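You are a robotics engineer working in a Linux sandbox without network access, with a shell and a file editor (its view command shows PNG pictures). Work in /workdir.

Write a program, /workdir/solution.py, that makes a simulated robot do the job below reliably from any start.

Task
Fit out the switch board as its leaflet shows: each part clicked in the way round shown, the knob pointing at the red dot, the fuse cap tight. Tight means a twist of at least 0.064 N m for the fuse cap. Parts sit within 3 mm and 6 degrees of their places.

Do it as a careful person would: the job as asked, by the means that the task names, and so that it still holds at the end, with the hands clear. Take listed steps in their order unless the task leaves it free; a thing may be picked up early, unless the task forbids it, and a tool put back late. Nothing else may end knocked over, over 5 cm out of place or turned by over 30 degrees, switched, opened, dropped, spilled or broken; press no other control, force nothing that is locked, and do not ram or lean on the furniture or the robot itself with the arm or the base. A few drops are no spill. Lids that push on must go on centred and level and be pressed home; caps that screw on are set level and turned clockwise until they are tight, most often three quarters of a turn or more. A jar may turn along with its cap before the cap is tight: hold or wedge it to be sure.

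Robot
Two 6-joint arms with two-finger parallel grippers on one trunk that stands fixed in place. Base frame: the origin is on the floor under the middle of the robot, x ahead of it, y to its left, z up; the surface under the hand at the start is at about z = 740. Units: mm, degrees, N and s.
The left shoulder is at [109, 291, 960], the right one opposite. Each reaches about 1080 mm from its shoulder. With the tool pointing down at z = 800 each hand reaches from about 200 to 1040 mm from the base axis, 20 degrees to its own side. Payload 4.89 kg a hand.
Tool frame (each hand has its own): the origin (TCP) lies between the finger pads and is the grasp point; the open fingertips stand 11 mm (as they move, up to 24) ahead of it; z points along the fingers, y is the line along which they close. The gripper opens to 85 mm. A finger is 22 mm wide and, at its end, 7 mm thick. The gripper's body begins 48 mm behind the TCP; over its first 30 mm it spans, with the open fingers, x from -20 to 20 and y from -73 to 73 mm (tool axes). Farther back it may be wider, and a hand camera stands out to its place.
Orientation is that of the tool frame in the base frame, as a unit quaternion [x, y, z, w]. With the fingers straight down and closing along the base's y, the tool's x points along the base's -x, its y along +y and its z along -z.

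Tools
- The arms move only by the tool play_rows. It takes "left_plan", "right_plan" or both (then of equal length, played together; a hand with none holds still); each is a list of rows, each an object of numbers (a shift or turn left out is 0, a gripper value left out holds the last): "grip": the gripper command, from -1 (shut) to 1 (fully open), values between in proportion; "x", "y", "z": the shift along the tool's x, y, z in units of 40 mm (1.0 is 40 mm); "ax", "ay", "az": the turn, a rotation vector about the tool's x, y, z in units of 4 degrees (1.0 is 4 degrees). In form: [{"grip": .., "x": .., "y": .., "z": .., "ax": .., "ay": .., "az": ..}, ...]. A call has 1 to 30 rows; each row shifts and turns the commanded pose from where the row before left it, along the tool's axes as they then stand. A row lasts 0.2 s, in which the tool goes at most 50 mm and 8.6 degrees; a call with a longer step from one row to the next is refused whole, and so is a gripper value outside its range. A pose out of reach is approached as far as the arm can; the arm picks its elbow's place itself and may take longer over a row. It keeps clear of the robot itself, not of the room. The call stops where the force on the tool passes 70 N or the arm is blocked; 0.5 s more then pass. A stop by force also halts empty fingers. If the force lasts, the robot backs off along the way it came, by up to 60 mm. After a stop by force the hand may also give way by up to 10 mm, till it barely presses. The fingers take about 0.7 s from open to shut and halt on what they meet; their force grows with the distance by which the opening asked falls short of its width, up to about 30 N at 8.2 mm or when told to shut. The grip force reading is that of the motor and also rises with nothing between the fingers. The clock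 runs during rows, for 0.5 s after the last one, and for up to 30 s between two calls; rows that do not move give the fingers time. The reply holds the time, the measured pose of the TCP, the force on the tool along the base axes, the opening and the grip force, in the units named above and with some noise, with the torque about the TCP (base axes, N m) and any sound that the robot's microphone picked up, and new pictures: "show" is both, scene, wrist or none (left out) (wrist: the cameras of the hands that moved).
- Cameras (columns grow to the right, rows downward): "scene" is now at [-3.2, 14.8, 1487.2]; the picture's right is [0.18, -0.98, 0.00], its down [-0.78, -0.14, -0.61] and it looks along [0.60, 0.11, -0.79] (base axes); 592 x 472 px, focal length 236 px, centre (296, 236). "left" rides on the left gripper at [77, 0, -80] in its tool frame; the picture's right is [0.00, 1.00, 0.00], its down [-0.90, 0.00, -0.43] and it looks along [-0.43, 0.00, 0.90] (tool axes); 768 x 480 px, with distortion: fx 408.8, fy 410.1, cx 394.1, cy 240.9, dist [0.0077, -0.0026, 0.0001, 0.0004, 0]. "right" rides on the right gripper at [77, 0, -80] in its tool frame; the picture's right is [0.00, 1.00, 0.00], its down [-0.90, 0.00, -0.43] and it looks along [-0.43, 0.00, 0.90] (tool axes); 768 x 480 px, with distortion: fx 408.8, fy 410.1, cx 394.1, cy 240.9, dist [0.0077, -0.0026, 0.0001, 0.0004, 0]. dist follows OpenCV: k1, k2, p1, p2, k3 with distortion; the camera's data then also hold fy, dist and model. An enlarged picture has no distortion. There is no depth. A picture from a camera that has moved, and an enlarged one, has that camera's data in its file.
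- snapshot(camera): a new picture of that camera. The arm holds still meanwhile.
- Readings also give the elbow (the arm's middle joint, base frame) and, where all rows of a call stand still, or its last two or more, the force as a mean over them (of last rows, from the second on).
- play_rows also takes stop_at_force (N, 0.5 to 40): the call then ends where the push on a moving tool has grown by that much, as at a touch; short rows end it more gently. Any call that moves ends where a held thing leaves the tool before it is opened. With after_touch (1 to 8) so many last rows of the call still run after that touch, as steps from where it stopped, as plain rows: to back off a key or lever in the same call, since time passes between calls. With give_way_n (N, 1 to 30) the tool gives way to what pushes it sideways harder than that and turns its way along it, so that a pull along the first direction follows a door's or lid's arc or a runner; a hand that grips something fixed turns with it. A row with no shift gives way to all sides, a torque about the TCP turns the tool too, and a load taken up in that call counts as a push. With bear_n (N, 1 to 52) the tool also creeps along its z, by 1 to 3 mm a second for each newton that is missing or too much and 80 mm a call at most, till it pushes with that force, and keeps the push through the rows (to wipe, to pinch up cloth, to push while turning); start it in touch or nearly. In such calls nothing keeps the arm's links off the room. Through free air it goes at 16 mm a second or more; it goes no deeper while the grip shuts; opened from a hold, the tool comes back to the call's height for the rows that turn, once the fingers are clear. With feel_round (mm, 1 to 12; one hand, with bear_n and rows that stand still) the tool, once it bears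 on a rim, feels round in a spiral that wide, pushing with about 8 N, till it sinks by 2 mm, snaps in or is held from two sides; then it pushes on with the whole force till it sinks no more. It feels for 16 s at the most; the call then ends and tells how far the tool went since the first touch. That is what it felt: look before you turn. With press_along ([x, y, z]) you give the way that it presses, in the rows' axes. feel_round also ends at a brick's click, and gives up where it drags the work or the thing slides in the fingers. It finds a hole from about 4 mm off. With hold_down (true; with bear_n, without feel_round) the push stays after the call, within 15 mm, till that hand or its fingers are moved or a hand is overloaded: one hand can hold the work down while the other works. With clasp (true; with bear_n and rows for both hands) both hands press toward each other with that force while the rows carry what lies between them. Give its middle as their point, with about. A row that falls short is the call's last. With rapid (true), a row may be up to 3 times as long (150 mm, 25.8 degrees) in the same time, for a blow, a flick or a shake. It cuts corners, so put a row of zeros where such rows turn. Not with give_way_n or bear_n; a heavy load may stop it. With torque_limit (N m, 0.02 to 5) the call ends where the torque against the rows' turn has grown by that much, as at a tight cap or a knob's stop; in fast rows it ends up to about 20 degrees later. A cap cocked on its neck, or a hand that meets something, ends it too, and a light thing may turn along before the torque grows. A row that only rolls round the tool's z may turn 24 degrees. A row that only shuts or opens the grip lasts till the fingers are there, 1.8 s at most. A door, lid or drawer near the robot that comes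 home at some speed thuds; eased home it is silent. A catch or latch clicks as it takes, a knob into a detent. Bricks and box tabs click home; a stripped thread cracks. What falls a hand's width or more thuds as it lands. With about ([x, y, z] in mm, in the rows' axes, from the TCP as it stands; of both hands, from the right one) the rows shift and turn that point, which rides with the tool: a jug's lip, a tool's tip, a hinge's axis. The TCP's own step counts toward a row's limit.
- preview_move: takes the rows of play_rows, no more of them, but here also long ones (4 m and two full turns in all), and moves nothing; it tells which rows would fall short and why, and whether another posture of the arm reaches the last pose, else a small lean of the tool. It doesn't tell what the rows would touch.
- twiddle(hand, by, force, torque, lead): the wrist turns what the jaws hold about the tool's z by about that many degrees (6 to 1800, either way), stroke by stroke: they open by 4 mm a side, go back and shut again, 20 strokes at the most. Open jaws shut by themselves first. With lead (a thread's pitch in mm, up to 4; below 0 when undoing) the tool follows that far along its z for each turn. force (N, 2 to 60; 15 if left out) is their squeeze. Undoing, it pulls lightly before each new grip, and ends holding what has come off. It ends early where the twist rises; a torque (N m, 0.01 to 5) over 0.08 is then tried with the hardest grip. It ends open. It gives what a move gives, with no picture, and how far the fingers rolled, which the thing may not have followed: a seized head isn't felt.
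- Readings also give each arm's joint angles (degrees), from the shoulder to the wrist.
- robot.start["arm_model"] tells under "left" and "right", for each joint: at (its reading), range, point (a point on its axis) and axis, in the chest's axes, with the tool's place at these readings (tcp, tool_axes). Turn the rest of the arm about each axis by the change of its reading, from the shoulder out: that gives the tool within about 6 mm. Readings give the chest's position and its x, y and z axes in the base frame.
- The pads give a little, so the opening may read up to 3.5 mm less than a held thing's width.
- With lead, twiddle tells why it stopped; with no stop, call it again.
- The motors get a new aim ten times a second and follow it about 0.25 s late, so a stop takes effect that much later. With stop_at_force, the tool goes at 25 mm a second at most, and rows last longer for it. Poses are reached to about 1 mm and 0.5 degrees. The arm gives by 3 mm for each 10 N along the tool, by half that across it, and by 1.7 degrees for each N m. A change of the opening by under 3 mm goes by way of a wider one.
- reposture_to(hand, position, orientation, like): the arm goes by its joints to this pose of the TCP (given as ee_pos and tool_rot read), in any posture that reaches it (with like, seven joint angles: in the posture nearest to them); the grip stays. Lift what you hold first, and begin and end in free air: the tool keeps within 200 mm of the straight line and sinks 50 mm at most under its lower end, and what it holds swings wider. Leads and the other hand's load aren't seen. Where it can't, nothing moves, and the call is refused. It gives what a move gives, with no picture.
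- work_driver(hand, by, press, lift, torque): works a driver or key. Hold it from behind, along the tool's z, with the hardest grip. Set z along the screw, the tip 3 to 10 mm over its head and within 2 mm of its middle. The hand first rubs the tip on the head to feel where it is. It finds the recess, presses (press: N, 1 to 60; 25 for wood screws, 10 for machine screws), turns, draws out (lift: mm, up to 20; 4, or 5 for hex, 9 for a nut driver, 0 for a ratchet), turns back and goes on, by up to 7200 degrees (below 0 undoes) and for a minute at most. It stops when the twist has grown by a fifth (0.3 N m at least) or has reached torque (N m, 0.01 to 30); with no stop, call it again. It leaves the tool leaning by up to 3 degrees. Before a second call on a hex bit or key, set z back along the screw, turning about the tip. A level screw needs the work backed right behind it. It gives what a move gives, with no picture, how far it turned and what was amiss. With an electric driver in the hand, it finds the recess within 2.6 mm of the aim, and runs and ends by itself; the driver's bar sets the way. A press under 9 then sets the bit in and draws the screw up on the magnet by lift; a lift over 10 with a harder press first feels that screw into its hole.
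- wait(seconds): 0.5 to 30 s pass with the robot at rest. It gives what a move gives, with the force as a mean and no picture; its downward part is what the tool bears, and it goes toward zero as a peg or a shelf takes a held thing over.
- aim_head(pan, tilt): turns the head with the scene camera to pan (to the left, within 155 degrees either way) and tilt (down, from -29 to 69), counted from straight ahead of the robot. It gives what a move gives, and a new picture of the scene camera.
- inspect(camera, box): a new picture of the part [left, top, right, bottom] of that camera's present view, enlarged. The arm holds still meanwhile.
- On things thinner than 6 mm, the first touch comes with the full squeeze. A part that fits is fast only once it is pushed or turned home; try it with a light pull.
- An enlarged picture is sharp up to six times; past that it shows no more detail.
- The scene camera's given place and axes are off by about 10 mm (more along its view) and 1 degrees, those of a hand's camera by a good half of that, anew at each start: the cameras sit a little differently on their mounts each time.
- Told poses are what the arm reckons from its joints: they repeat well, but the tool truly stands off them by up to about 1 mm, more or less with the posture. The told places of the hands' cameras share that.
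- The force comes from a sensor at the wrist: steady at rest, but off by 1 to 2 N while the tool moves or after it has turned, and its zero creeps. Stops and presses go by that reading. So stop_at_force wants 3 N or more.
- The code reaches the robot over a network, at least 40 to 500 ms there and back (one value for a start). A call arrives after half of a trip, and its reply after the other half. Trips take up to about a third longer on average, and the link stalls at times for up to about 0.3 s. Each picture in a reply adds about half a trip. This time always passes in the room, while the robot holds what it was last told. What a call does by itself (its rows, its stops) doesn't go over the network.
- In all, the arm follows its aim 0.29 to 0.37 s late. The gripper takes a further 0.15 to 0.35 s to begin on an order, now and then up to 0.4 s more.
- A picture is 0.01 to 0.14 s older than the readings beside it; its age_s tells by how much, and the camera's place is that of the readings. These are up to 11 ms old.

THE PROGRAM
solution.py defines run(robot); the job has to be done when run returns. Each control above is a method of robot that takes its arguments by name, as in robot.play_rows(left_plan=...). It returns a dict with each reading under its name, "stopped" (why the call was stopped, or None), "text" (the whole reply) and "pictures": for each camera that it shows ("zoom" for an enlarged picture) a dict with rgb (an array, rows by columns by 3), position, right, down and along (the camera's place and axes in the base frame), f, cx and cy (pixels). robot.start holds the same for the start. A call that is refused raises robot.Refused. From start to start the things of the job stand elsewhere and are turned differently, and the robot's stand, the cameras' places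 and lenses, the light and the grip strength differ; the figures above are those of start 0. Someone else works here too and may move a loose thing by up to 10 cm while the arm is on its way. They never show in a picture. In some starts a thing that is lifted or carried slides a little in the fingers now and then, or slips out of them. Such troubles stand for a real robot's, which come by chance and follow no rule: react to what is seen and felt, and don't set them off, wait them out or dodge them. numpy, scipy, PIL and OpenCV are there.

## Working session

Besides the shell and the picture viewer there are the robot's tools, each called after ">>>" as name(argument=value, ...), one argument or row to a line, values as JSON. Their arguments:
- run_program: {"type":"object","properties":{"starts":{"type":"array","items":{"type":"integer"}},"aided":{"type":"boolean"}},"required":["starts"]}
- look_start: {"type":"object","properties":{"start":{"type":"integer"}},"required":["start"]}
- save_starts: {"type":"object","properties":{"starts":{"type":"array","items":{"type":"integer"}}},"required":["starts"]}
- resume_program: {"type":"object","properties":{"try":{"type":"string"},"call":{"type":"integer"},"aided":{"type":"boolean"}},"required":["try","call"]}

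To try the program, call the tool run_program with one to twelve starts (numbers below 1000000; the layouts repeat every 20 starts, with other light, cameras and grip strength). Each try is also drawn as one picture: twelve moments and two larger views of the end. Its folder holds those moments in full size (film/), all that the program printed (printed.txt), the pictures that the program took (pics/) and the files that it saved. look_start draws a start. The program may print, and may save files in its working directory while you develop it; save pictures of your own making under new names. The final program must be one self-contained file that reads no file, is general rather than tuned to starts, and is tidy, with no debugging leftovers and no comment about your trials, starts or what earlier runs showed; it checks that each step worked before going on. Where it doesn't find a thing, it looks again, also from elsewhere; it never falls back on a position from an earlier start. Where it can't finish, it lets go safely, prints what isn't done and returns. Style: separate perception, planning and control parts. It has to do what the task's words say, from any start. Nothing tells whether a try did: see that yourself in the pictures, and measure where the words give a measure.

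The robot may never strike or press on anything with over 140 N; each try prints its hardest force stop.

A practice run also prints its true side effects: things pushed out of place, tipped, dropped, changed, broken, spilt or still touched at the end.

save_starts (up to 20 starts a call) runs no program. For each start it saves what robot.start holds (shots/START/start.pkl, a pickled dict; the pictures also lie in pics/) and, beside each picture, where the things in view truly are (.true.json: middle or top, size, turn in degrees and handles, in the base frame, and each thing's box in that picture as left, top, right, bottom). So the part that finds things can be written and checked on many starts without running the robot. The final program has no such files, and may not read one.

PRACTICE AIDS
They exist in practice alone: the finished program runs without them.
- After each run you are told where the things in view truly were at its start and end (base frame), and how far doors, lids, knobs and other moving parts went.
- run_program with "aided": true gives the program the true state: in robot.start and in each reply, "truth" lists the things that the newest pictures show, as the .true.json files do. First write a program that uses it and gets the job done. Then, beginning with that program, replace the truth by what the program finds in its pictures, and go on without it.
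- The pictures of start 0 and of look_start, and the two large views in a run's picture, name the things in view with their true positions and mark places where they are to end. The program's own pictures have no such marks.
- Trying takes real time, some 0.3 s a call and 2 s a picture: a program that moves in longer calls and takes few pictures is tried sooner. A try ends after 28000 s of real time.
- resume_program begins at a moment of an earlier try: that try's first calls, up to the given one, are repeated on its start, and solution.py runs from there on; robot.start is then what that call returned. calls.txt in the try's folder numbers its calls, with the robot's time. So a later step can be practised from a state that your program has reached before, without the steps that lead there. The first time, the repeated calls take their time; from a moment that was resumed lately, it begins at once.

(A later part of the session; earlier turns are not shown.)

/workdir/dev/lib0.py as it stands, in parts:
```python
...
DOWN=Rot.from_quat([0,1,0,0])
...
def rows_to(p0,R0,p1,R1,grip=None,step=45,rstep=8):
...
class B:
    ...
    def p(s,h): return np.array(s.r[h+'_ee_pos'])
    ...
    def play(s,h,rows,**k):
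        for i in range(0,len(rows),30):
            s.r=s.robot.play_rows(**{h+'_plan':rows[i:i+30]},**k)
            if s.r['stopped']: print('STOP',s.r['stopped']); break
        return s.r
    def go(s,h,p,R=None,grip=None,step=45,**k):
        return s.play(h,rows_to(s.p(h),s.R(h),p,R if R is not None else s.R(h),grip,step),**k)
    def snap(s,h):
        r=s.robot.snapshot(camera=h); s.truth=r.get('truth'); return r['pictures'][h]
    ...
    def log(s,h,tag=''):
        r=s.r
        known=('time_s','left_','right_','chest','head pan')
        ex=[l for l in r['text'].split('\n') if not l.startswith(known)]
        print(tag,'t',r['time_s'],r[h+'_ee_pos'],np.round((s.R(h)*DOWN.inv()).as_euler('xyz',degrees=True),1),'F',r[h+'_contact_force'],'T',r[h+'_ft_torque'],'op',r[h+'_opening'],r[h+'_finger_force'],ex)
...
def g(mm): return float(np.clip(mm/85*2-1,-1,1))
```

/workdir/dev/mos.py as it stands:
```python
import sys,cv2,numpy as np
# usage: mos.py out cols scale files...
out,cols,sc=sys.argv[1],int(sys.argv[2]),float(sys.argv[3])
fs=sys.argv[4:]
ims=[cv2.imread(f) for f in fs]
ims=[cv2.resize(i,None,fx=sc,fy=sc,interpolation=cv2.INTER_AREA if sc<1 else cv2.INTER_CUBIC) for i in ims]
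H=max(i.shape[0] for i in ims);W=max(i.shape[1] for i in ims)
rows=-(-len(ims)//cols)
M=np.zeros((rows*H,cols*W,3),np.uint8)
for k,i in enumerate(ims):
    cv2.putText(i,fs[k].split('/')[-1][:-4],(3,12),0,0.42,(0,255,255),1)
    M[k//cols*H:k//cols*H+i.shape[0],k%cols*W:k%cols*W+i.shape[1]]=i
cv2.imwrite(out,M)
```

View /workdir/dev/m.png

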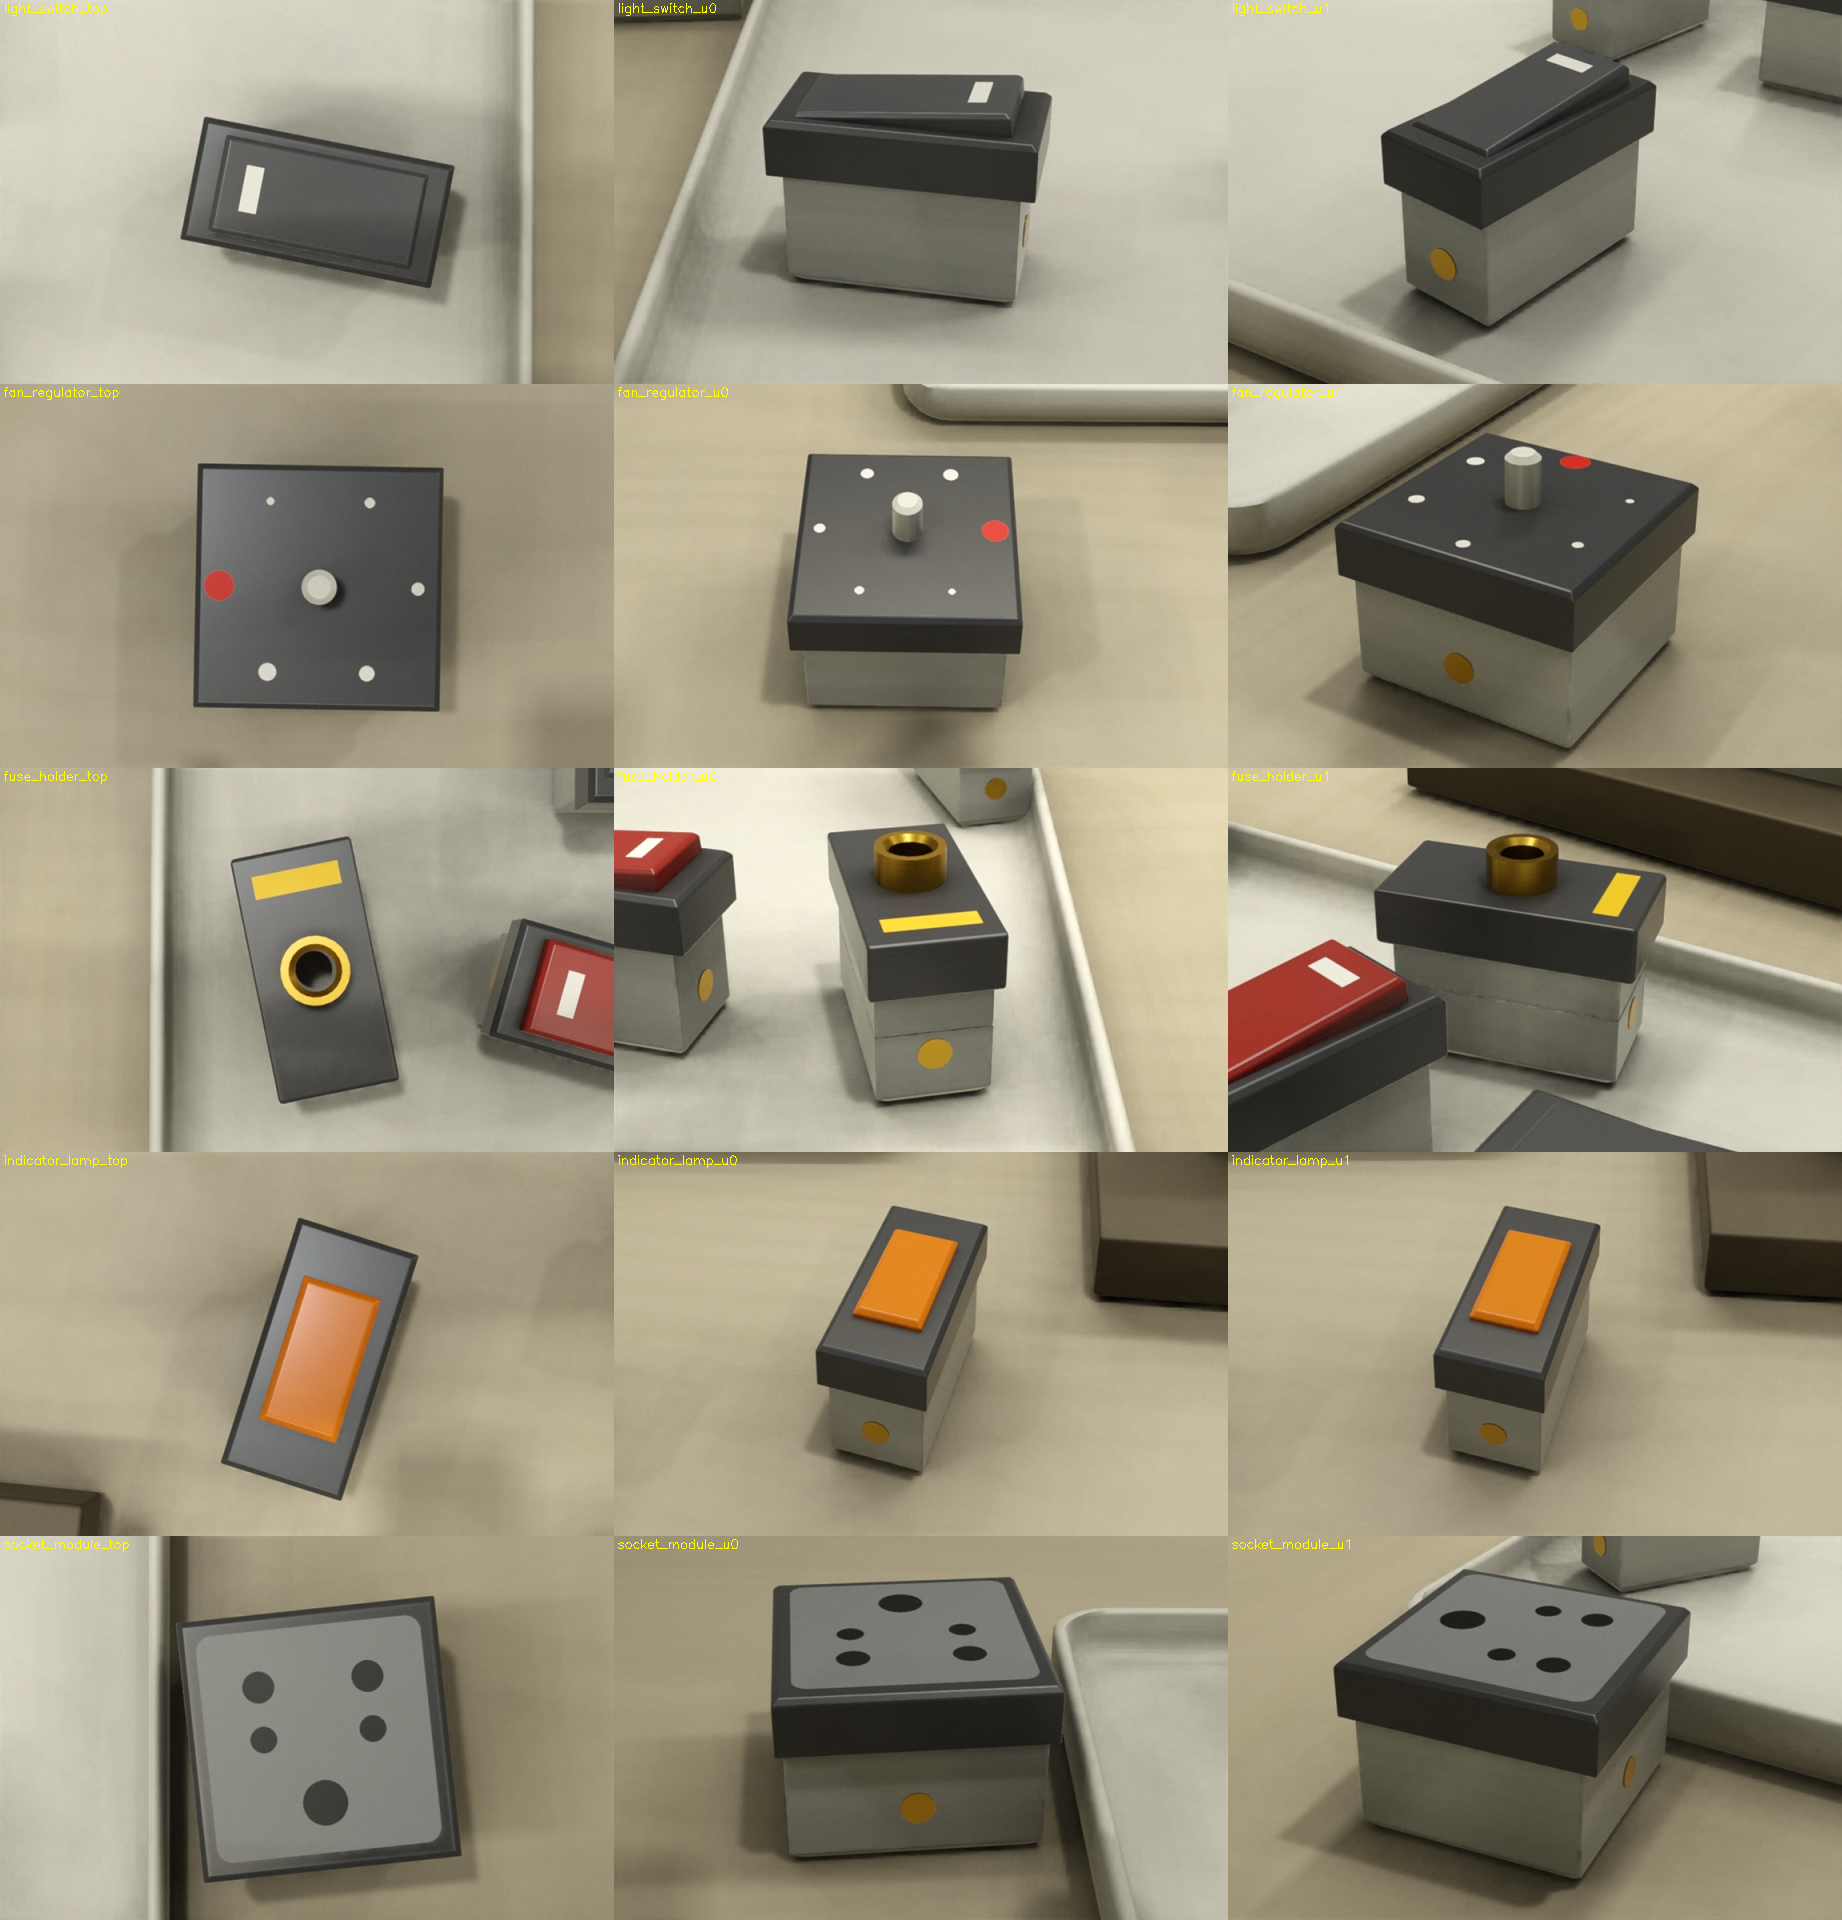

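View /workdir/dev/m2.png

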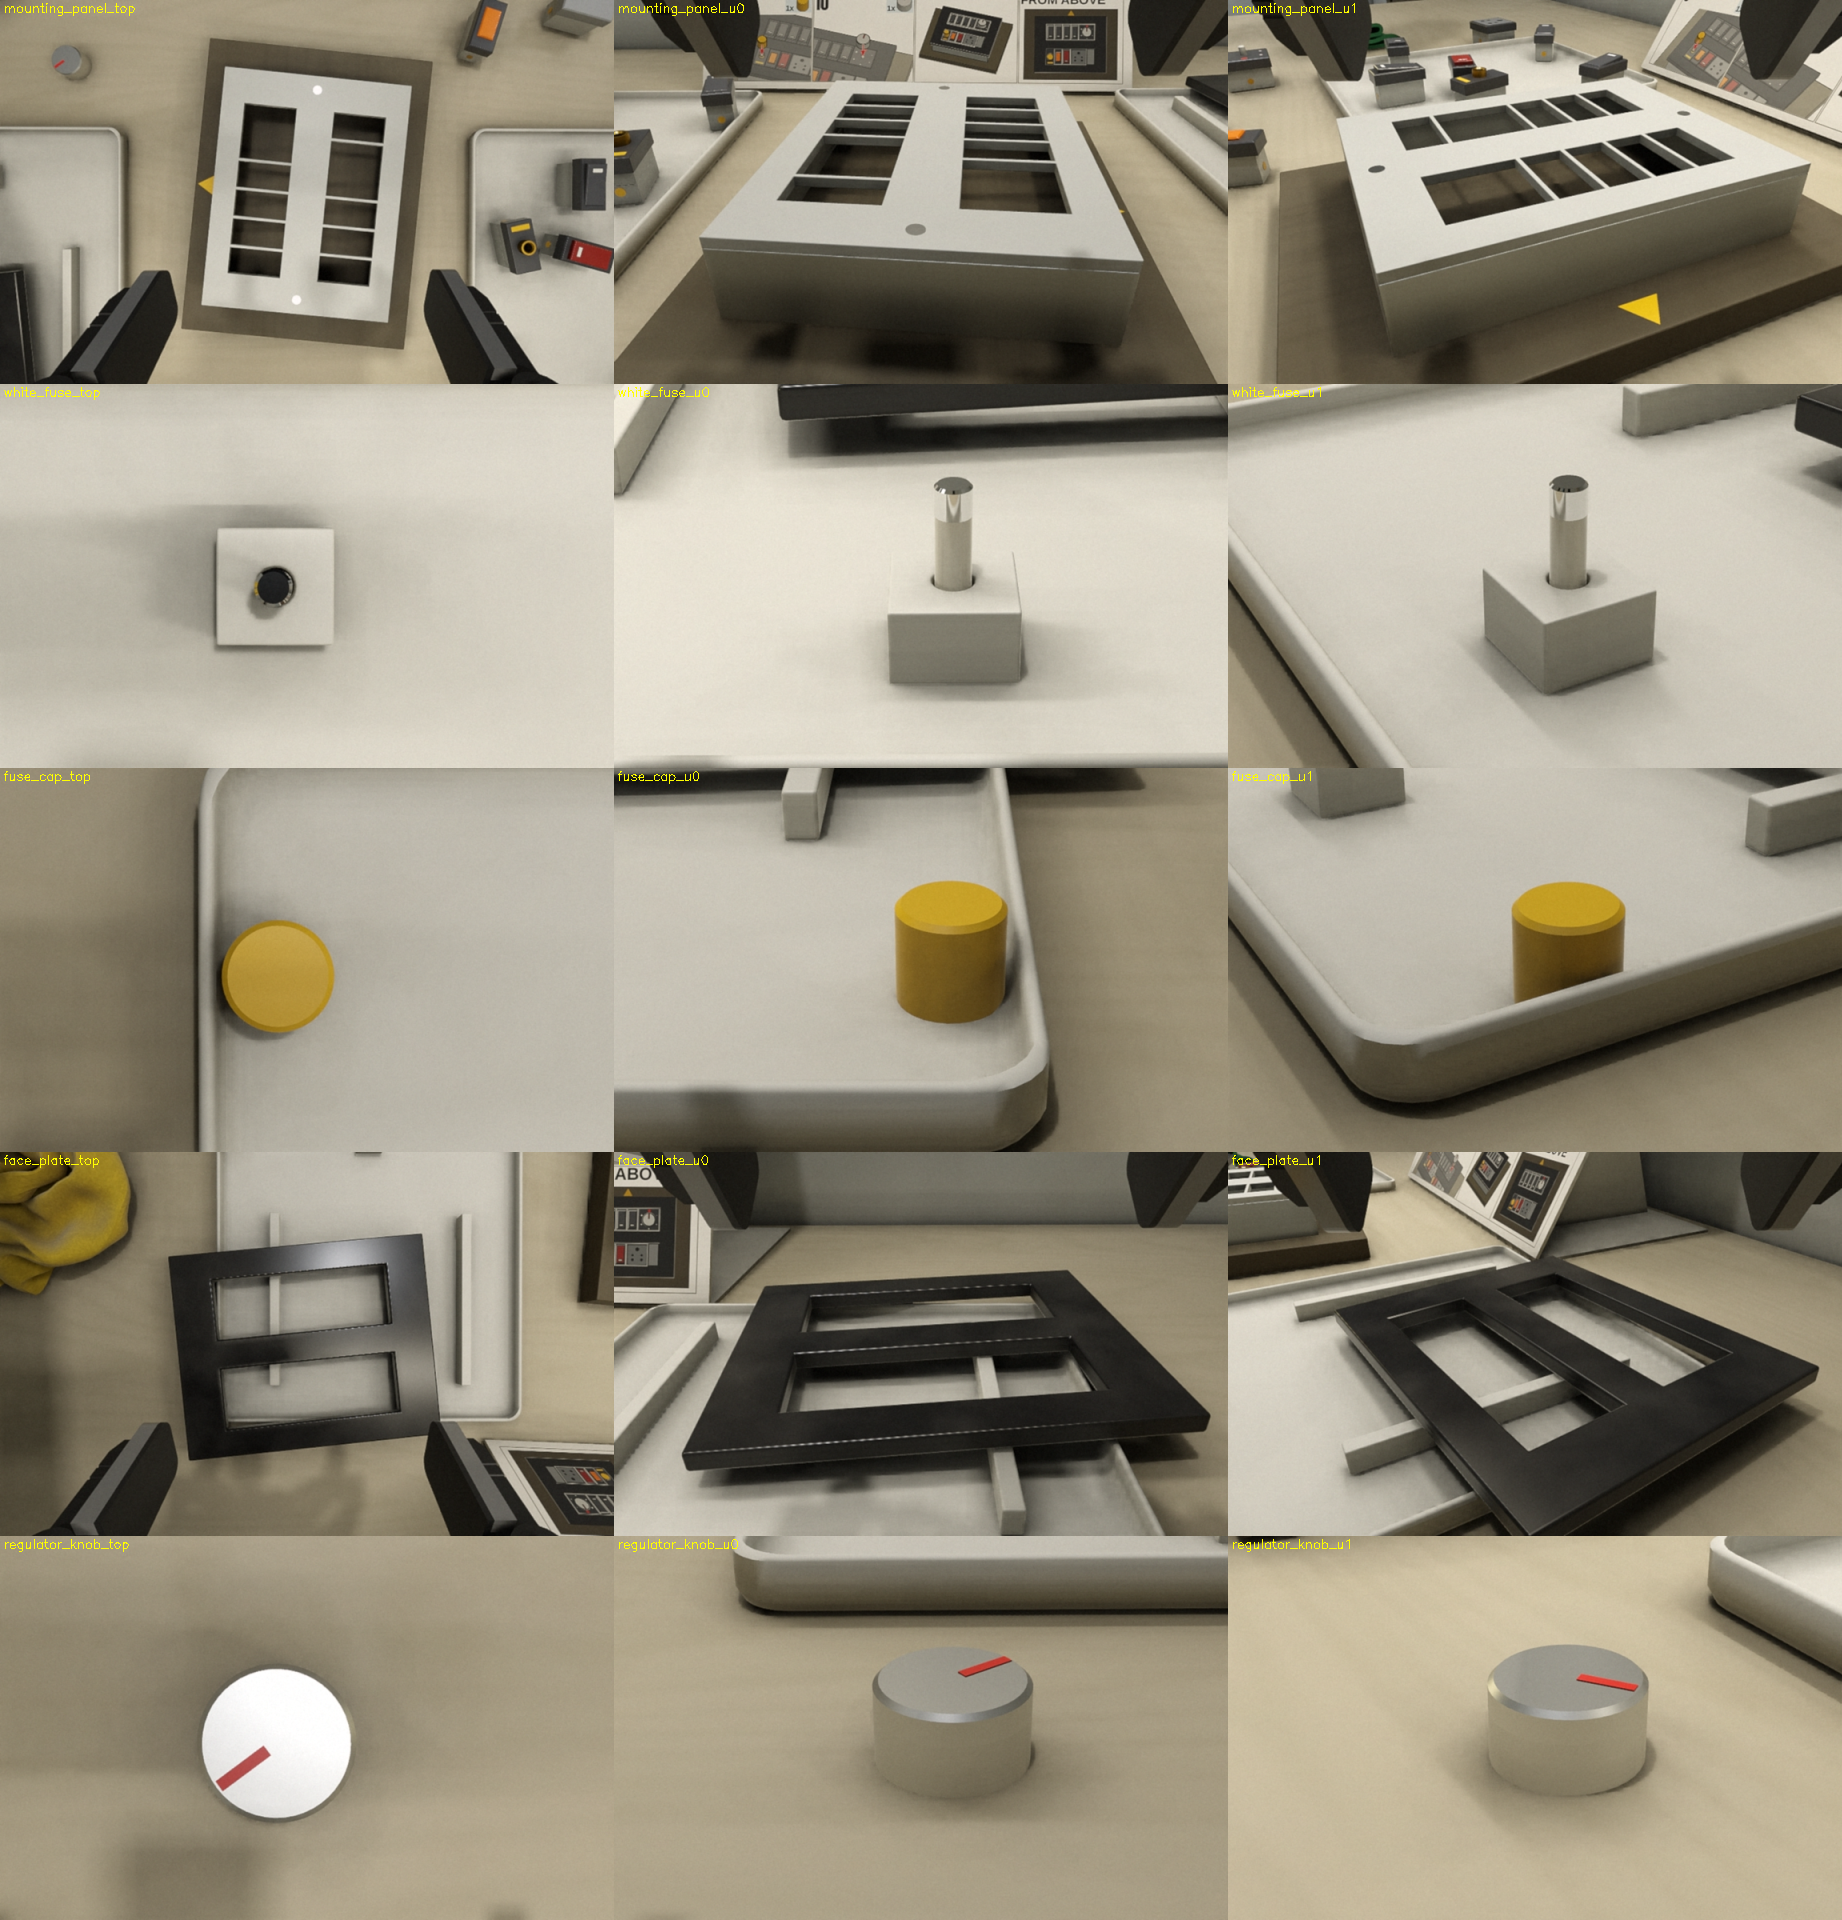

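```bash
cd /workdir; cat dev/lib0.py - > solution.py <<'E'
def look(b,h,target,yaw,pitch,dist):
    R=Rot.from_euler('z',yaw,degrees=True)*Rot.from_euler('y',pitch,degrees=True)*DOWN
    cam=np.array(target)-R.apply([-.30,0,.954])*dist
    b.play(h,rows_to(b.p(h),b.R(h),cam-R.apply([77,0,-80]),R)+[{},{}])
    return b.robot.inspect(camera=h,box=[0,0,768,480])['pictures']['zoom']
def run(robot):
    b=B(robot); h='right'
    P=[t for t in robot.start['truth'] if 'panel' in t['name']][0]
    top=[P['centre'][0],P['centre'][1],797]
    b.go('left',[450,550,1050])
    V={}
    for h in ('right','left'):
        V[h]=[]
        for yaw,pitch,dist in ((0,17,220),(0,-25,220),(80,-20,220),(90,17,200),(120,30,260),(0,35,240),(-90,17,200),(-80,-20,220),(0,17,350),(0,0,170)):
            v=look(b,h,top,yaw,pitch,dist); v['p']=b.p(h); v['q']=b.r[h+'_tool_rot']; V[h].append(v); b.log(h)
        V[h+'raw']=b.snap(h)
        b.go(h,[450,-450 if h=='right' else 550,1000],DOWN)
    pickle.dump(V,open('cal.pkl','wb'))
    h='right'
    b.go(h,[380,-280,800],DOWN)
    for op in (85,70,60,45,30,20,6,0):
        b.play(h,[{'grip':g(op)},{},{}]); b.log(h,'open %d'%op)
        b.go(h,[380,-280,770],DOWN)
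        b.go(h,[380,-280,745],DOWN,step=1,stop_at_force=5); b.log(h,'touch')
        b.r=robot.wait(seconds=1); b.log(h,'wait')
        if op==0:
            for k in range(3):
                b.play(h,[{'z':2/40},{},{}]); b.log(h,'+2')
            b.play(h,[{},{}]); b.log(h,'+0')
            b.r=robot.wait(seconds=2); b.log(h,'wait')
            b.play(h,[{}]*8,bear_n=30); b.log(h,'bear')
            b.r=robot.wait(seconds=1); b.log(h,'wait')
        b.play(h,[{'z':-1},{},{}]); b.log(h,'up40')
        if op in (85,45,0): b.snap(h)
    print(b.r['text'])
E
```

```text
(no output)
```

>>> run_program(
  starts=[0],
  aided=true,
)

```text
start 0: the program ran to its end; ended at 154 s after 96 calls; force stops 0; side effects: none; picture: runs/005_start0/film.png
truly, at the start (base frame, mm): mounting panel middle [549.0, 69.0, 768.0], turned 174.0 degrees; white fuse middle [533.0, -225.0, 760.0], turned -90.0 degrees; light switch middle [569.0, 417.0, 762.0], turned -11.0 degrees; light switch middle [540.0, 313.0, 762.0], turned -90.0 degrees; light switch middle [735.0, 386.0, 762.0], turned 146.0 degrees; light switch middle [710.0, 238.0, 762.0], turned 107.0 degrees; fan regulator middle [425.0, 458.0, 760.0], turned 179.0 degrees; fuse holder middle [593.0, 253.0, 763.0], turned -78.0 degrees; indicator lamp middle [402.0, 224.0, 757.0], turned 73.0 degrees; power switch middle [600.0, 309.0, 762.0], turned -15.0 degrees; socket module middle [717.0, 489.0, 756.0], turned -84.0 degrees; blank module middle [383.0, 313.0, 756.0], turned 165.0 degrees; fuse cap middle [530.0, -336.0, 753.0], turned -171.0 degrees; face plate middle [706.0, -277.0, 760.0], turned -84.0 degrees; regulator knob middle [428.0, -148.0, 747.0], turned -143.0 degrees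; green duster middle [548.0, 604.0, 753.0], its own corners [[502.0, 544.0, 746.0], [515.0, 552.0, 753.0], [489.0, 569.0, 747.0], [545.0, 537.0, 753.0]], 29% lying open
truly, at the end (base frame, mm): mounting panel middle [549.0, 69.0, 768.0], turned 174.0 degrees; light switch middle [569.0, 417.0, 762.0], turned -11.0 degrees; light switch middle [540.0, 313.0, 762.0], turned -90.0 degrees; light switch middle [735.0, 386.0, 762.0], turned 146.0 degrees; light switch middle [710.0, 238.0, 762.0], turned 107.0 degrees; fan regulator middle [425.0, 458.0, 760.0], turned 179.0 degrees; fuse holder middle [593.0, 253.0, 763.0], turned -78.0 degrees; indicator lamp middle [402.0, 224.0, 757.0], turned 73.0 degrees; power switch middle [600.0, 309.0, 762.0], turned -15.0 degrees; socket module middle [717.0, 489.0, 756.0], turned -84.0 degrees; blank module middle [383.0, 313.0, 756.0], turned 165.0 degrees; face plate middle [706.0, -277.0, 760.0], turned -84.0 degrees; regulator knob middle [428.0, -148.0, 747.0], turned -143.0 degrees; white parts tray middle [628.0, -225.0, 749.0], turned -90.0 degrees; green duster middle [548.0, 604.0, 753.0], its own corners [[502.0, 544.0, 746.0], [515.0, 552.0, 753.0], [489.0, 569.0, 747.0], [545.0, 537.0, 753.0]], 29% lying open; yellow cloth middle [568.0, -502.0, 759.0], its own corners [[665.0, -576.0, 741.0], [621.0, -481.0, 741.0], [455.0, -411.0, 741.0], [594.0, -498.0, 787.0]], 27% lying open
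.04, 0.01] op 0.0 24.3 ["right joints allow a turn about the tool's z of: [170.0, -170.0]", "stopped in row 8 (right hand): the force on the tool changed by as much as was asked; the commanded pose now lies on the row's line, as far along as the tool got"]
wait t 140.2 [379.9, -280.7, 763.8] [ 0.1 -0.1  0.1] F [-0.2, 0.2, 0.2] T [-0.02, -0.03, 0.01] op 0.0 24.6 []
+2 t 141.6 [379.9, -280.7, 763.7] [ 0.1 -0.1  0.1] F [-1.2, -0.2, 6.1] T [0.01, 0.05, 0.0] op 0.0 24.4 ["right joints allow a turn about the tool's z of: [170.0, -170.0]"]
+2 t 142.9 [379.9, -280.7, 763.7] [ 0.1 -0.1  0.1] F [-2.3, 0.2, 12.7] T [-0.08, 0.11, 0.02] op 0.0 24.5 ["right joints allow a turn about the tool's z of: [170.0, -170.0]"]
+2 t 144.3 [379.9, -280.7, 763.7] [0.  0.  0.1] F [-3.8, -0.2, 18.9] T [-0.04, 0.12, 0.01] op 0.0 24.3 ["right joints allow a turn about the tool's z of: [170.0, -170.0]"]
+0 t 145.4 [379.9, -280.7, 763.7] [0.  0.  0.1] F [-3.7, -0.4, 18.9] T [-0.02, 0.14, 0.02] op 0.0 24.3 ["right joints allow a turn about the tool's z of: [170.0, -170.0]"]
wait t 148.1 [379.9, -280.7, 763.7] [0.  0.  0.1] F [-3.8, 0.1, 18.8] T [-0.09, 0.1, 0.01] op 0.0 23.8 []
bear t 150.4 [379.9, -280.7, 763.6] [-0.  -0.1  0.1] F [-5.9, -0.4, 31.0] T [-0.07, 0.26, 0.0] op 0.0 24.4 ["right joints allow a turn about the tool's z of: [170.0, -170.0]"]
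wait t 152.0 [379.9, -280.7, 763.6] [-0.  -0.1  0.1] F [-6.0, -0.4, 30.9] T [-0.08, 0.22, 0.02] op 0.0 24.1 []
up40 t 153.4 [379.4, -280.2, 794.3] [-0.5 -0.  -0.5] F [0.2, 0.4, 0.0] T [-0.06, 0.01, -0.01] op 0.0 24.6 ["right joints allow a turn about the tool's z of: [170.0, -170.0]"]
time_s: 153.4
left_ee_pos: [450.6, 549.7, 1000.7]
left_tool_rot: [0.003, 1.0, -0.001, 0.003]
left_contact_force: [-0.7, -0.5, 0.3]
left_mean force: [-0.51, -0.35, 0.16]
left_ft_torque: [0.07, -0.08, -0.01]
left_opening: 85.0
left_finger_force: 0.1
left_joint angles: [-37.5, -10.8, 0.0, 120.9, 110.2, 89.8, -37.7]
left_elbow: [0.8, 366.1, 1376.9]
right_ee_pos: [379.4, -280.2, 794.3]
right_tool_rot: [0.004, 1.0, -0.004, 0.0]
right_contact_force: [0.2, 0.4, 0.0]
right_mean force: [-0.6, 0.35, -0.15]
right_ft_torque: [-0.06, 0.01, -0.01]
right_opening: 0.0
right_finger_force: 24.6
right_joint angles: [1.3, 5.4, 0.0, 146.9, 152.3, 90.4, 1.8]
right_elbow: [100.0, -411.8, 1382.9]
right joints allow a turn about the tool's z of: [170.0, -170.0]
chest position: [-0.1, -0.1, 960.1]
chest axes: [[1.0, 0.0, 0.0], [0.0, 1.0, 0.0], [0.0, 0.0, 1.0]]
head pan, tilt: [10.1, 52.2]
```

```bash
cd /workdir; sed -E 's/"(left|right) joints allow[^"]*"//; s/ T \[[^]]*\]//' runs/005_start0/printed.txt | sed -n 17,75p
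```

```text
 t 56.9 [549.1, 19.8, 897.8] [ -0.1  17.1 -89.7] F [-3.6, -0.4, -1.4] op 85.0 0.1 []
 t 59.2 [543.5, 102.8, 922.8] [  0.2 -20.2 -80.2] F [-2.4, -2.4, -1.8] op 85.0 0.1 []
 t 62.8 [596.2, 69.5, 1048.3] [-0.  17.1 -0.2] F [-0.9, 0.4, 0.1] op 85.0 0.0 []
 t 64.9 [575.7, 68.8, 878.6] [-0.1  0.   0.3] F [-0.2, 0.2, 0.0] op 85.0 0.0 []
open 85 t 72.0 [379.4, -281.3, 800.0] [-0.3  0.   0.1] F [-0.2, -0.1, 0.9] op 85.0 0.1 []
STOP stopped in row 22 (right hand): the force on the tool changed by as much as was asked; the commanded pose now lies on the row's line, as far along as the tool got
touch t 78.0 [380.2, -279.6, 750.9] [0.  0.1 0.1] F [0.0, 0.7, 1.0] op 85.0 0.4 [, "stopped in row 22 (right hand): the force on the tool changed by as much as was asked; the commanded pose now lies on the row's line, as far along as the tool got"]
wait t 79.7 [380.2, -279.7, 750.9] [ 0.1 -0.   0.1] F [-0.2, 0.3, 0.6] op 85.0 0.1 []
up40 t 81.0 [379.8, -279.8, 790.5] [0.1 0.1 0.1] F [-0.2, -0.1, 0.0] op 85.0 0.1 []
open 70 t 82.7 [379.9, -279.8, 790.5] [0.1 0.1 0.1] F [0.0, -0.4, -0.3] op 70.6 0.1 []
STOP stopped in row 18 (right hand): the force on the tool changed by as much as was asked; the commanded pose now lies on the row's line, as far along as the tool got
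touch t 87.8 [380.6, -279.5, 756.1] [0.1 0.1 0.1] F [-0.3, -0.1, 0.7] op 70.6 0.4 [, "stopped in row 18 (right hand): the force on the tool changed by as much as was asked; the commanded pose now lies on the row's line, as far along as the tool got"]
wait t 89.5 [380.5, -279.6, 756.2] [ 0.1 -0.   0.1] F [-0.5, 0.2, 0.7] op 70.6 0.0 []
up40 t 90.8 [380.6, -279.4, 795.6] [ 0.1  0.1 -0.3] F [-0.5, -0.3, -0.1] op 70.6 0.0 []
open 60 t 92.5 [380.7, -279.4, 795.6] [ 0.1  0.1 -0.3] F [-0.6, -0.1, 0.0] op 60.5 0.1 []
STOP stopped in row 14 (right hand): the force on the tool changed by as much as was asked; the commanded pose now lies on the row's line, as far along as the tool got
touch t 97.0 [380.3, -280.7, 758.8] [0.  0.1 0.1] F [-0.3, -0.4, 0.5] op 60.5 0.0 [, "stopped in row 14 (right hand): the force on the tool changed by as much as was asked; the commanded pose now lies on the row's line, as far along as the tool got"]
wait t 98.6 [380.3, -280.7, 758.8] [0.  0.1 0.1] F [-1.0, -0.2, 0.6] op 60.5 0.0 []
up40 t 100.0 [379.3, -280.5, 798.4] [ 0.1 -0.2  0.1] F [-0.5, -0.7, 0.1] op 60.5 0.1 []
open 45 t 101.9 [379.3, -280.6, 798.4] [ 0.1 -0.3  0.1] F [-0.4, -0.3, -0.2] op 45.2 0.0 []
STOP stopped in row 12 (right hand): the force on the tool changed by as much as was asked; the commanded pose now lies on the row's line, as far along as the tool got
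touch t 105.9 [380.4, -279.8, 761.9] [0.  0.2 0.1] F [0.6, -0.1, 0.4] op 45.2 0.1 [, "stopped in row 12 (right hand): the force on the tool changed by as much as was asked; the commanded pose now lies on the row's line, as far along as the tool got"]
wait t 107.5 [380.4, -279.8, 761.9] [0.  0.2 0.1] F [0.4, -0.2, 0.4] op 45.2 0.4 []
up40 t 108.8 [380.5, -280.1, 801.9] [0.  0.2 0.1] F [-0.3, -0.1, -0.5] op 45.2 0.1 []
open 30 t 110.8 [380.5, -280.1, 801.8] [0.  0.2 0.1] F [-0.1, 0.0, -0.5] op 30.4 0.0 []
STOP stopped in row 10 (right hand): the force on the tool changed by as much as was asked; the commanded pose now lies on the row's line, as far along as the tool got
touch t 114.3 [379.8, -280.1, 763.6] [ 0.1 -0.3  0.1] F [0.3, 0.0, 0.5] op 30.4 0.1 [, "stopped in row 10 (right hand): the force on the tool changed by as much as was asked; the commanded pose now lies on the row's line, as far along as the tool got"]
wait t 115.9 [379.7, -280.1, 763.6] [ 0.1 -0.3  0.1] F [-0.4, 0.2, 0.4] op 30.4 0.1 []
up40 t 117.2 [379.4, -280.0, 803.2] [ 0.1 -0.3  0.1] F [0.1, 0.5, -0.5] op 30.4 0.0 []
open 20 t 118.8 [379.4, -280.0, 803.2] [ 0.1 -0.3  0.1] F [0.3, 0.3, -0.1] op 20.3 0.1 []
STOP stopped in row 9 (right hand): the force on the tool changed by as much as was asked; the commanded pose now lies on the row's line, as far along as the tool got
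touch t 122.2 [380.1, -280.1, 764.1] [0.  0.2 0.1] F [-0.3, 0.3, 1.0] op 20.3 0.0 [, "stopped in row 9 (right hand): the force on the tool changed by as much as was asked; the commanded pose now lies on the row's line, as far along as the tool got"]
wait t 123.8 [380.1, -280.1, 764.1] [0.  0.2 0.1] F [-1.0, 0.3, 0.4] op 20.3 0.0 []
up40 t 125.2 [380.3, -280.1, 804.0] [0.  0.2 0.1] F [-0.2, 0.3, -0.3] op 20.3 0.1 []
open 6 t 127.0 [380.4, -280.1, 804.0] [0.  0.2 0.1] F [0.1, 0.0, 0.2] op 6.2 0.1 []
STOP stopped in row 9 (right hand): the force on the tool changed by as much as was asked; the commanded pose now lies on the row's line, as far along as the tool got
touch t 130.6 [379.8, -280.3, 764.2] [ 0.1 -0.1 -0.3] F [0.2, 0.2, 0.4] op 6.2 0.1 [, "stopped in row 9 (right hand): the force on the tool changed by as much as was asked; the commanded pose now lies on the row's line, as far along as the tool got"]
wait t 132.2 [379.8, -280.2, 764.2] [ 0.1 -0.1  0.1] F [-0.3, 0.1, 0.4] op 6.2 0.2 []
up40 t 133.6 [379.9, -279.6, 804.5] [ 0.1 -0.1  0.1] F [-0.1, 0.0, 0.1] op 6.2 0.0 []
open 0 t 135.3 [379.9, -279.6, 804.4] [ 0.1 -0.1  0.1] F [0.2, 0.2, 0.3] op 0.0 23.6 []
STOP stopped in row 8 (right hand): the force on the tool changed by as much as was asked; the commanded pose now lies on the row's line, as far along as the tool got
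touch t 138.6 [379.9, -280.7, 763.8] [ 0.1 -0.1  0.1] F [-0.1, 0.1, 0.7] op 0.0 24.3 [, "stopped in row 8 (right hand): the force on the tool changed by as much as was asked; the commanded pose now lies on the row's line, as far along as the tool got"]
wait t 140.2 [379.9, -280.7, 763.8] [ 0.1 -0.1  0.1] F [-0.2, 0.2, 0.2] op 0.0 24.6 []
+2 t 141.6 [379.9, -280.7, 763.7] [ 0.1 -0.1  0.1] F [-1.2, -0.2, 6.1] op 0.0 24.4 []
+2 t 142.9 [379.9, -280.7, 763.7] [ 0.1 -0.1  0.1] F [-2.3, 0.2, 12.7] op 0.0 24.5 []
+2 t 144.3 [379.9, -280.7, 763.7] [0.  0.  0.1] F [-3.8, -0.2, 18.9] op 0.0 24.3 []
+0 t 145.4 [379.9, -280.7, 763.7] [0.  0.  0.1] F [-3.7, -0.4, 18.9] op 0.0 24.3 []
wait t 148.1 [379.9, -280.7, 763.7] [0.  0.  0.1] F [-3.8, 0.1, 18.8] op 0.0 23.8 []
bear t 150.4 [379.9, -280.7, 763.6] [-0.  -0.1  0.1] F [-5.9, -0.4, 31.0] op 0.0 24.4 []
wait t 152.0 [379.9, -280.7, 763.6] [-0.  -0.1  0.1] F [-6.0, -0.4, 30.9] op 0.0 24.1 []
up40 t 153.4 [379.4, -280.2, 794.3] [-0.5 -0.  -0.5] F [0.2, 0.4, 0.0] op 0.0 24.6 []
time_s: 153.4
left_ee_pos: [450.6, 549.7, 1000.7]
left_tool_rot: [0.003, 1.0, -0.001, 0.003]
left_contact_force: [-0.7, -0.5, 0.3]
left_mean force: [-0.51, -0.35, 0.16]
left_ft_torque: [0.07, -0.08, -0.01]
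left_opening: 85.0
left_finger_force: 0.1
```

```bash
cd /workdir; cat > dev/vis0.py <<'E'
import numpy as np, cv2, pickle
from scipy.spatial.transform import Rotation as Rot
from scipy.optimize import least_squares
class View:
    def __init__(s,pic,d=np.zeros(6),k=np.zeros(3)):
        s.pic=pic; s.rgb=pic['rgb']; s.f=pic['f']*(1+k[0]); s.c=np.array([pic['cx'],pic['cy']])+np.array(k[1:3])*pic['f']/408.8
        R=Rot.from_matrix(np.array([pic['right'],pic['down'],pic['along']]).T).as_matrix()
        s.C=np.array(pic['position'])+R@d[:3]; s.R=R@Rot.from_rotvec(np.radians(d[3:6])).as_matrix()
    def project(s,P):
        q=(P-s.C)@s.R; return s.c+s.f*q[...,:2]/q[...,2:]-0.5
    def ray(s,uv):
        q=(np.array(uv,float)+0.5-s.c)/s.f; return s.R@np.array([q[0],q[1],1])
    def onz(s,uv,z):
        r=s.ray(uv); return s.C+r*(z-s.C[2])/r[2]
    def rect(s,T,w,h,res):
        x,y=np.meshgrid((np.arange(int(w*res))+.5)/res-w/2,h/2-(np.arange(int(h*res))+.5)/res)
        P=x[...,None]*T[:3,0]+y[...,None]*T[:3,1]+T[:3,3]
        return cv2.remap(s.rgb,s.project(P).astype(np.float32),None,cv2.INTER_CUBIC)
def pose(p,yaw=0,rx=0,ry=0):
    T=np.eye(4);T[:3,:3]=Rot.from_euler('xyz',[rx,ry,yaw],degrees=True).as_matrix();T[:3,3]=p;return T
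def app(T,P): return P@T[:3,:3].T+T[:3,3]
def measure(v,P,Tn,rng):
    uv=v.project(P); t=v.project(P+Tn*.1)-uv; t/=np.linalg.norm(t,axis=1)[:,None]; n=np.c_[-t[:,1],t[:,0]]
    o=np.arange(-rng,rng+.01,.5)
    S=(uv[:,None]+o[None,:,None]*n[:,None]).astype(np.float32)
    im=cv2.GaussianBlur(v.rgb.astype(np.float32),(0,0),.8)
    pr=cv2.remap(im,S,None,cv2.INTER_CUBIC)
    g=np.linalg.norm(np.gradient(pr,axis=1),axis=2)
    i=np.clip(g.argmax(1),1,len(o)-2); r=np.arange(len(i))
    a,b,c=g[r,i-1],g[r,i],g[r,i+1]
    d=o[i]+.5*np.clip(.5*(a-c)/np.minimum(a-2*b+c,-1e-6),-1,1)
    H,W=v.rgb.shape[:2]
    ok=(b>8)&(S.min(1).min(1)>2)&(S[...,0].max(1)<W-3)&(S[...,1].max(1)<H-3)
    return uv+d[:,None]*n,n,ok
E
cat > dev/t1.py <<'E'
import sys; sys.path.insert(0,'dev')
from vis0 import *
V=pickle.load(open('runs/005_start0/cal.pkl','rb'))
print({k:v for k,v in V['right'][0].items() if k!='rgb'})
v=View(V['right'][3]); im=v.rect(pose([549,69,797],174),230,190,5)
for x in range(-110,111,10): cv2.line(im,(int((x+115)*5),0),(int((x+115)*5),12 if x else 30),(255,0,0))
for y in range(-90,91,10): cv2.line(im,(0,int((y+95)*5)),(12 if y else 30,int((y+95)*5)),(255,0,0))
cv2.imwrite('dev/m.png',im[:,:,::-1])
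E
python3 dev/t1.py
```

```text
{'position': array([ 547.3,   68.7, 1016. ]), 'right': array([-0.001 ,  1.    ,  0.0027]), 'down': array([9.895e-01, 6.000e-04, 1.443e-01]), 'along': array([ 0.1443,  0.0029, -0.9895]), 'f': 411.0, 'cx': 394.2, 'cy': 240.9, 'age_s': 0.045, 'p': array([597.3,  68.9, 918. ]), 'q': [-0.001, 0.989, 0.002, -0.149]}
```

View /workdir/dev/m.png

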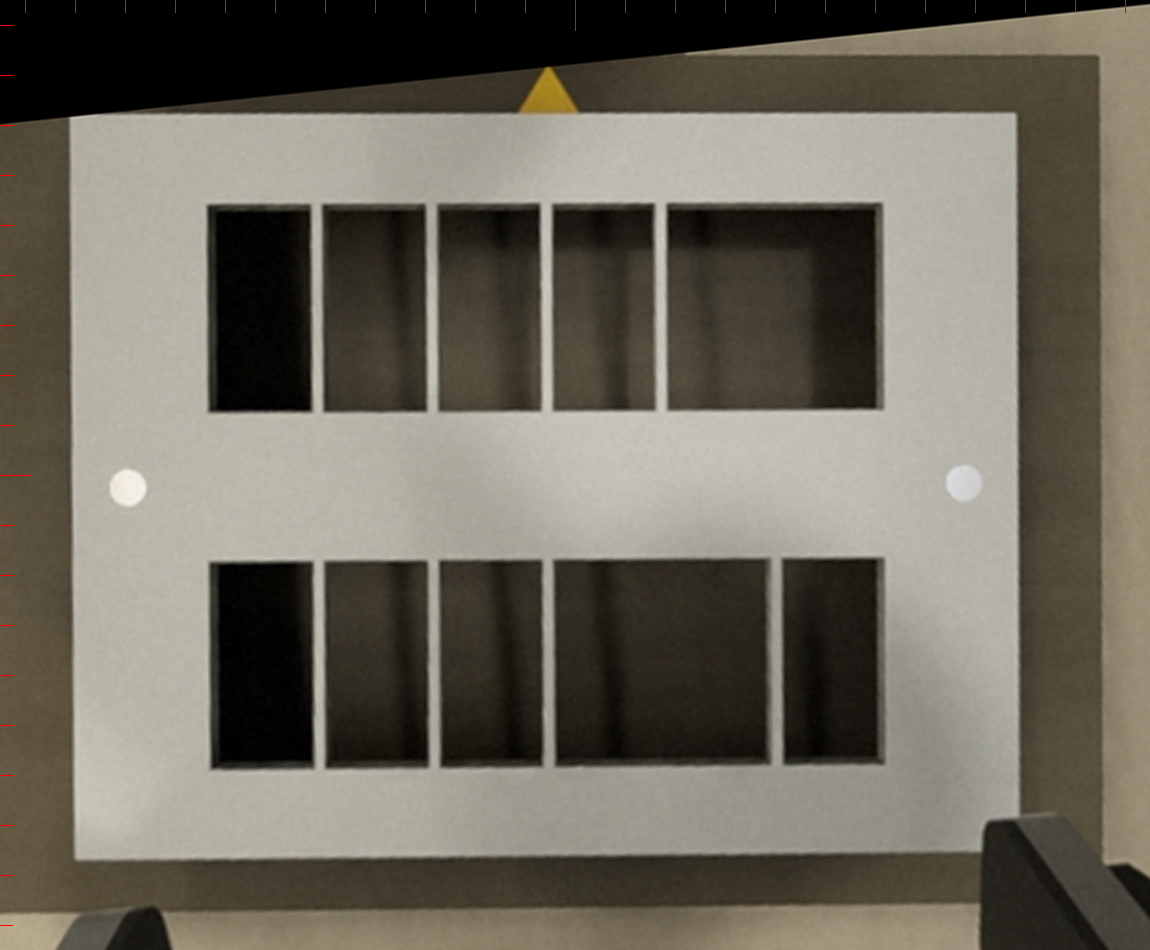

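```bash
cd /workdir; cat > dev/t2.py <<'E'
import sys; sys.path.insert(0,'dev')
from vis0 import *
np.set_printoptions(precision=2,suppress=True,linewidth=150)
V=pickle.load(open('runs/005_start0/cal.pkl','rb'))
def rect(cx,cy,w,h,n):
    P=[];T=[];N=[]
    for s in (-1,1):
        for u in np.linspace(-.38,.38,n):
            P+= [[cx+u*w,cy+s*h/2,0],[cx+s*w/2,cy+u*h,0]]; T+=[[1,0,0],[0,1,0]]; N+=[[0,s,0],[s,0,0]]
    return np.array(P,float),np.array(T,float),np.array(N,float)
def model(g):
    W,H,p,w,h,r,w2=g
    L=[rect(0,0,W,H,20)]
    for x,y,d in [(-2.5,1,0),(-1.5,1,0),(-.5,1,0),(.5,1,0),(2,1,1),(-2.5,-1,0),(-1.5,-1,0),(-.5,-1,0),(1,-1,1),(2.5,-1,0)]:
        a=rect(x*p,y*r,w2 if d else w,h,5); L.append((a[0],a[1],-a[2]))
    return [np.vstack(x) for x in zip(*L)]
g0=np.array([190,150,23,21,41.6,35.7,44.])
for h in ('right','left'):
  for mode in ('geo','geo+k'):
    x=np.r_[np.zeros(6),549,69,797,174,0,0,g0,0,0,0]
    def un(x): return x[:6],pose(x[6:9],x[9],x[10],x[11]),x[12:19],x[19:22]*[.01,1,1]
    for it,rng in enumerate((22,16,8,3,2,2)):
        d,T,g,k=un(x); P,Tn,N=model(g); M=[]
        for p in V[h]:
            v=View(p,d,k); uv,n,ok=measure(v,app(T,P),Tn@T[:3,:3].T,rng)
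            ok&=~((uv[:,1]>325)&(np.abs(uv[:,0]-384)>130))
            if it<3: ok[80:]=False
            M.append((uv,n,ok))
        def res(x):
            d,T,g,k=un(x); P=app(T,model(g)[0])
            r=[((View(p,d,k).project(P)-uv)*n).sum(1)[ok] for p,(uv,n,ok) in zip(V[h],M)]
            return np.concatenate(r+[(g-g0)*(100 if it<4 else .01),x[19:]*(100 if it<4 or mode=='geo' else .01)])
        s=least_squares(res,x,loss='soft_l1',f_scale=.5); x=s.x
    print(h,mode,'d',x[:6],'T',x[6:12],'g',x[12:19],'k',x[19:],'rms',np.median(abs(s.fun))*1.48)
    d,T,g,k=un(x); P=model(g)[0]
    if mode=='geo':
      for p,(uv,n,ok) in zip(V[h],M):
        v=View(p,d,k); s=least_squares(lambda y:((v.project(app(pose(y[:3],y[3],x[10],x[11]),P))-uv)*n).sum(1)[ok],x[6:10],loss='soft_l1',f_scale=.5)
        print('   ',s.x-x[6:10],np.median(abs(s.fun))*1.48)
E
python3 dev/t2.py
```

```text
right geo d [ 3.49 -2.98  4.53 -0.18  0.7   0.01] T [548.72  68.79 795.44 174.4    0.13   0.  ] g [186.02 146.03  22.49  20.16  40.68  34.99  42.65] k [ 0. -0. -0.] rms 0.27466558256538504
    [0.01 0.06 0.38 0.  ] 0.12237978875598253
    [-0.   -0.04 -0.16  0.02] 0.18440184813792482
    [ 0.11  0.01 -0.18  0.03] 0.15072374921349835
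    [-0.09  0.05  0.04 -0.02] 0.14810034460342061
    [-0.06  0.16 -0.1  -0.02] 0.2109871362992048
    [-0.21 -0.12  0.18 -0.01] 0.12552664138712555
    [ 0.05  0.06 -0.18  0.  ] 0.16272464145868507
    [0.06 0.05 0.17 0.01] 0.18960312755692274
    [ 0.04  0.01 -0.12 -0.02] 0.21663315364072816
    [ 0.15 -0.02 -0.02 -0.  ] 0.19144741556461564
right geo+k d [ 3.48 -2.98  4.54 -0.19  0.67  0.02] T [548.72  68.79 795.42 174.39   0.13  -0.  ] g [185.64 145.74  22.44  20.12  40.59  34.92  42.56] k [ 0.21 -0.25  0.18] rms 0.27511910978016446
left geo d [-1.51 -1.36  1.55  0.08 -0.07 -0.49] T [549.51  68.22 797.3  174.56   0.14   0.03] g [185.79 145.9   22.45  20.13  40.63  34.95  42.6 ] k [ 0.  0. -0.] rms 0.2691630146200423
    [ 0.1  -0.1   0.08 -0.01] 0.13712256759840213
    [0.03 0.09 0.05 0.01] 0.17578926087322475
    [-0.04  0.02 -0.07  0.02] 0.14503154203047008
    [ 0.04 -0.    0.1   0.02] 0.12764120193495432
    [-0.18  0.01 -0.07 -0.  ] 0.20747965649047423
    [-0.29 -0.03  0.12  0.  ] 0.12174781637851913
    [-0.09 -0.03  0.06  0.02] 0.1529129844321814
    [ 0.18  0.03 -0.33 -0.02] 0.16965314783364385
    [ 0.09 -0.08  0.16 -0.  ] 0.21136703670973575
    [ 0.18 -0.03 -0.08 -0.  ] 0.20597837959404036
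left geo+k d [-1.49 -1.38  1.56  0.03 -0.04 -0.49] T [549.52  68.22 797.27 174.57   0.13   0.02] g [185.17 145.42  22.38  20.06  40.5   34.84  42.45] k [0.33 0.23 0.49] rms 0.27047789858649257
```

```bash
cd /workdir; d=runs/004_start0; ls runs/005_start0/pics/*right.png; python3 dev/mos.py dev/m.png 3 0.7 $(ls runs/005_start0/pics/*right.png | tail -3) $d/blank*top.png $d/blank*u0.png $d/power*u0.png
```

```text
runs/005_start0/pics/000_right.png
runs/005_start0/pics/027_right.png
runs/005_start0/pics/064_right.png
runs/005_start0/pics/085_right.png
runs/005_start0/pics/118_right.png
```

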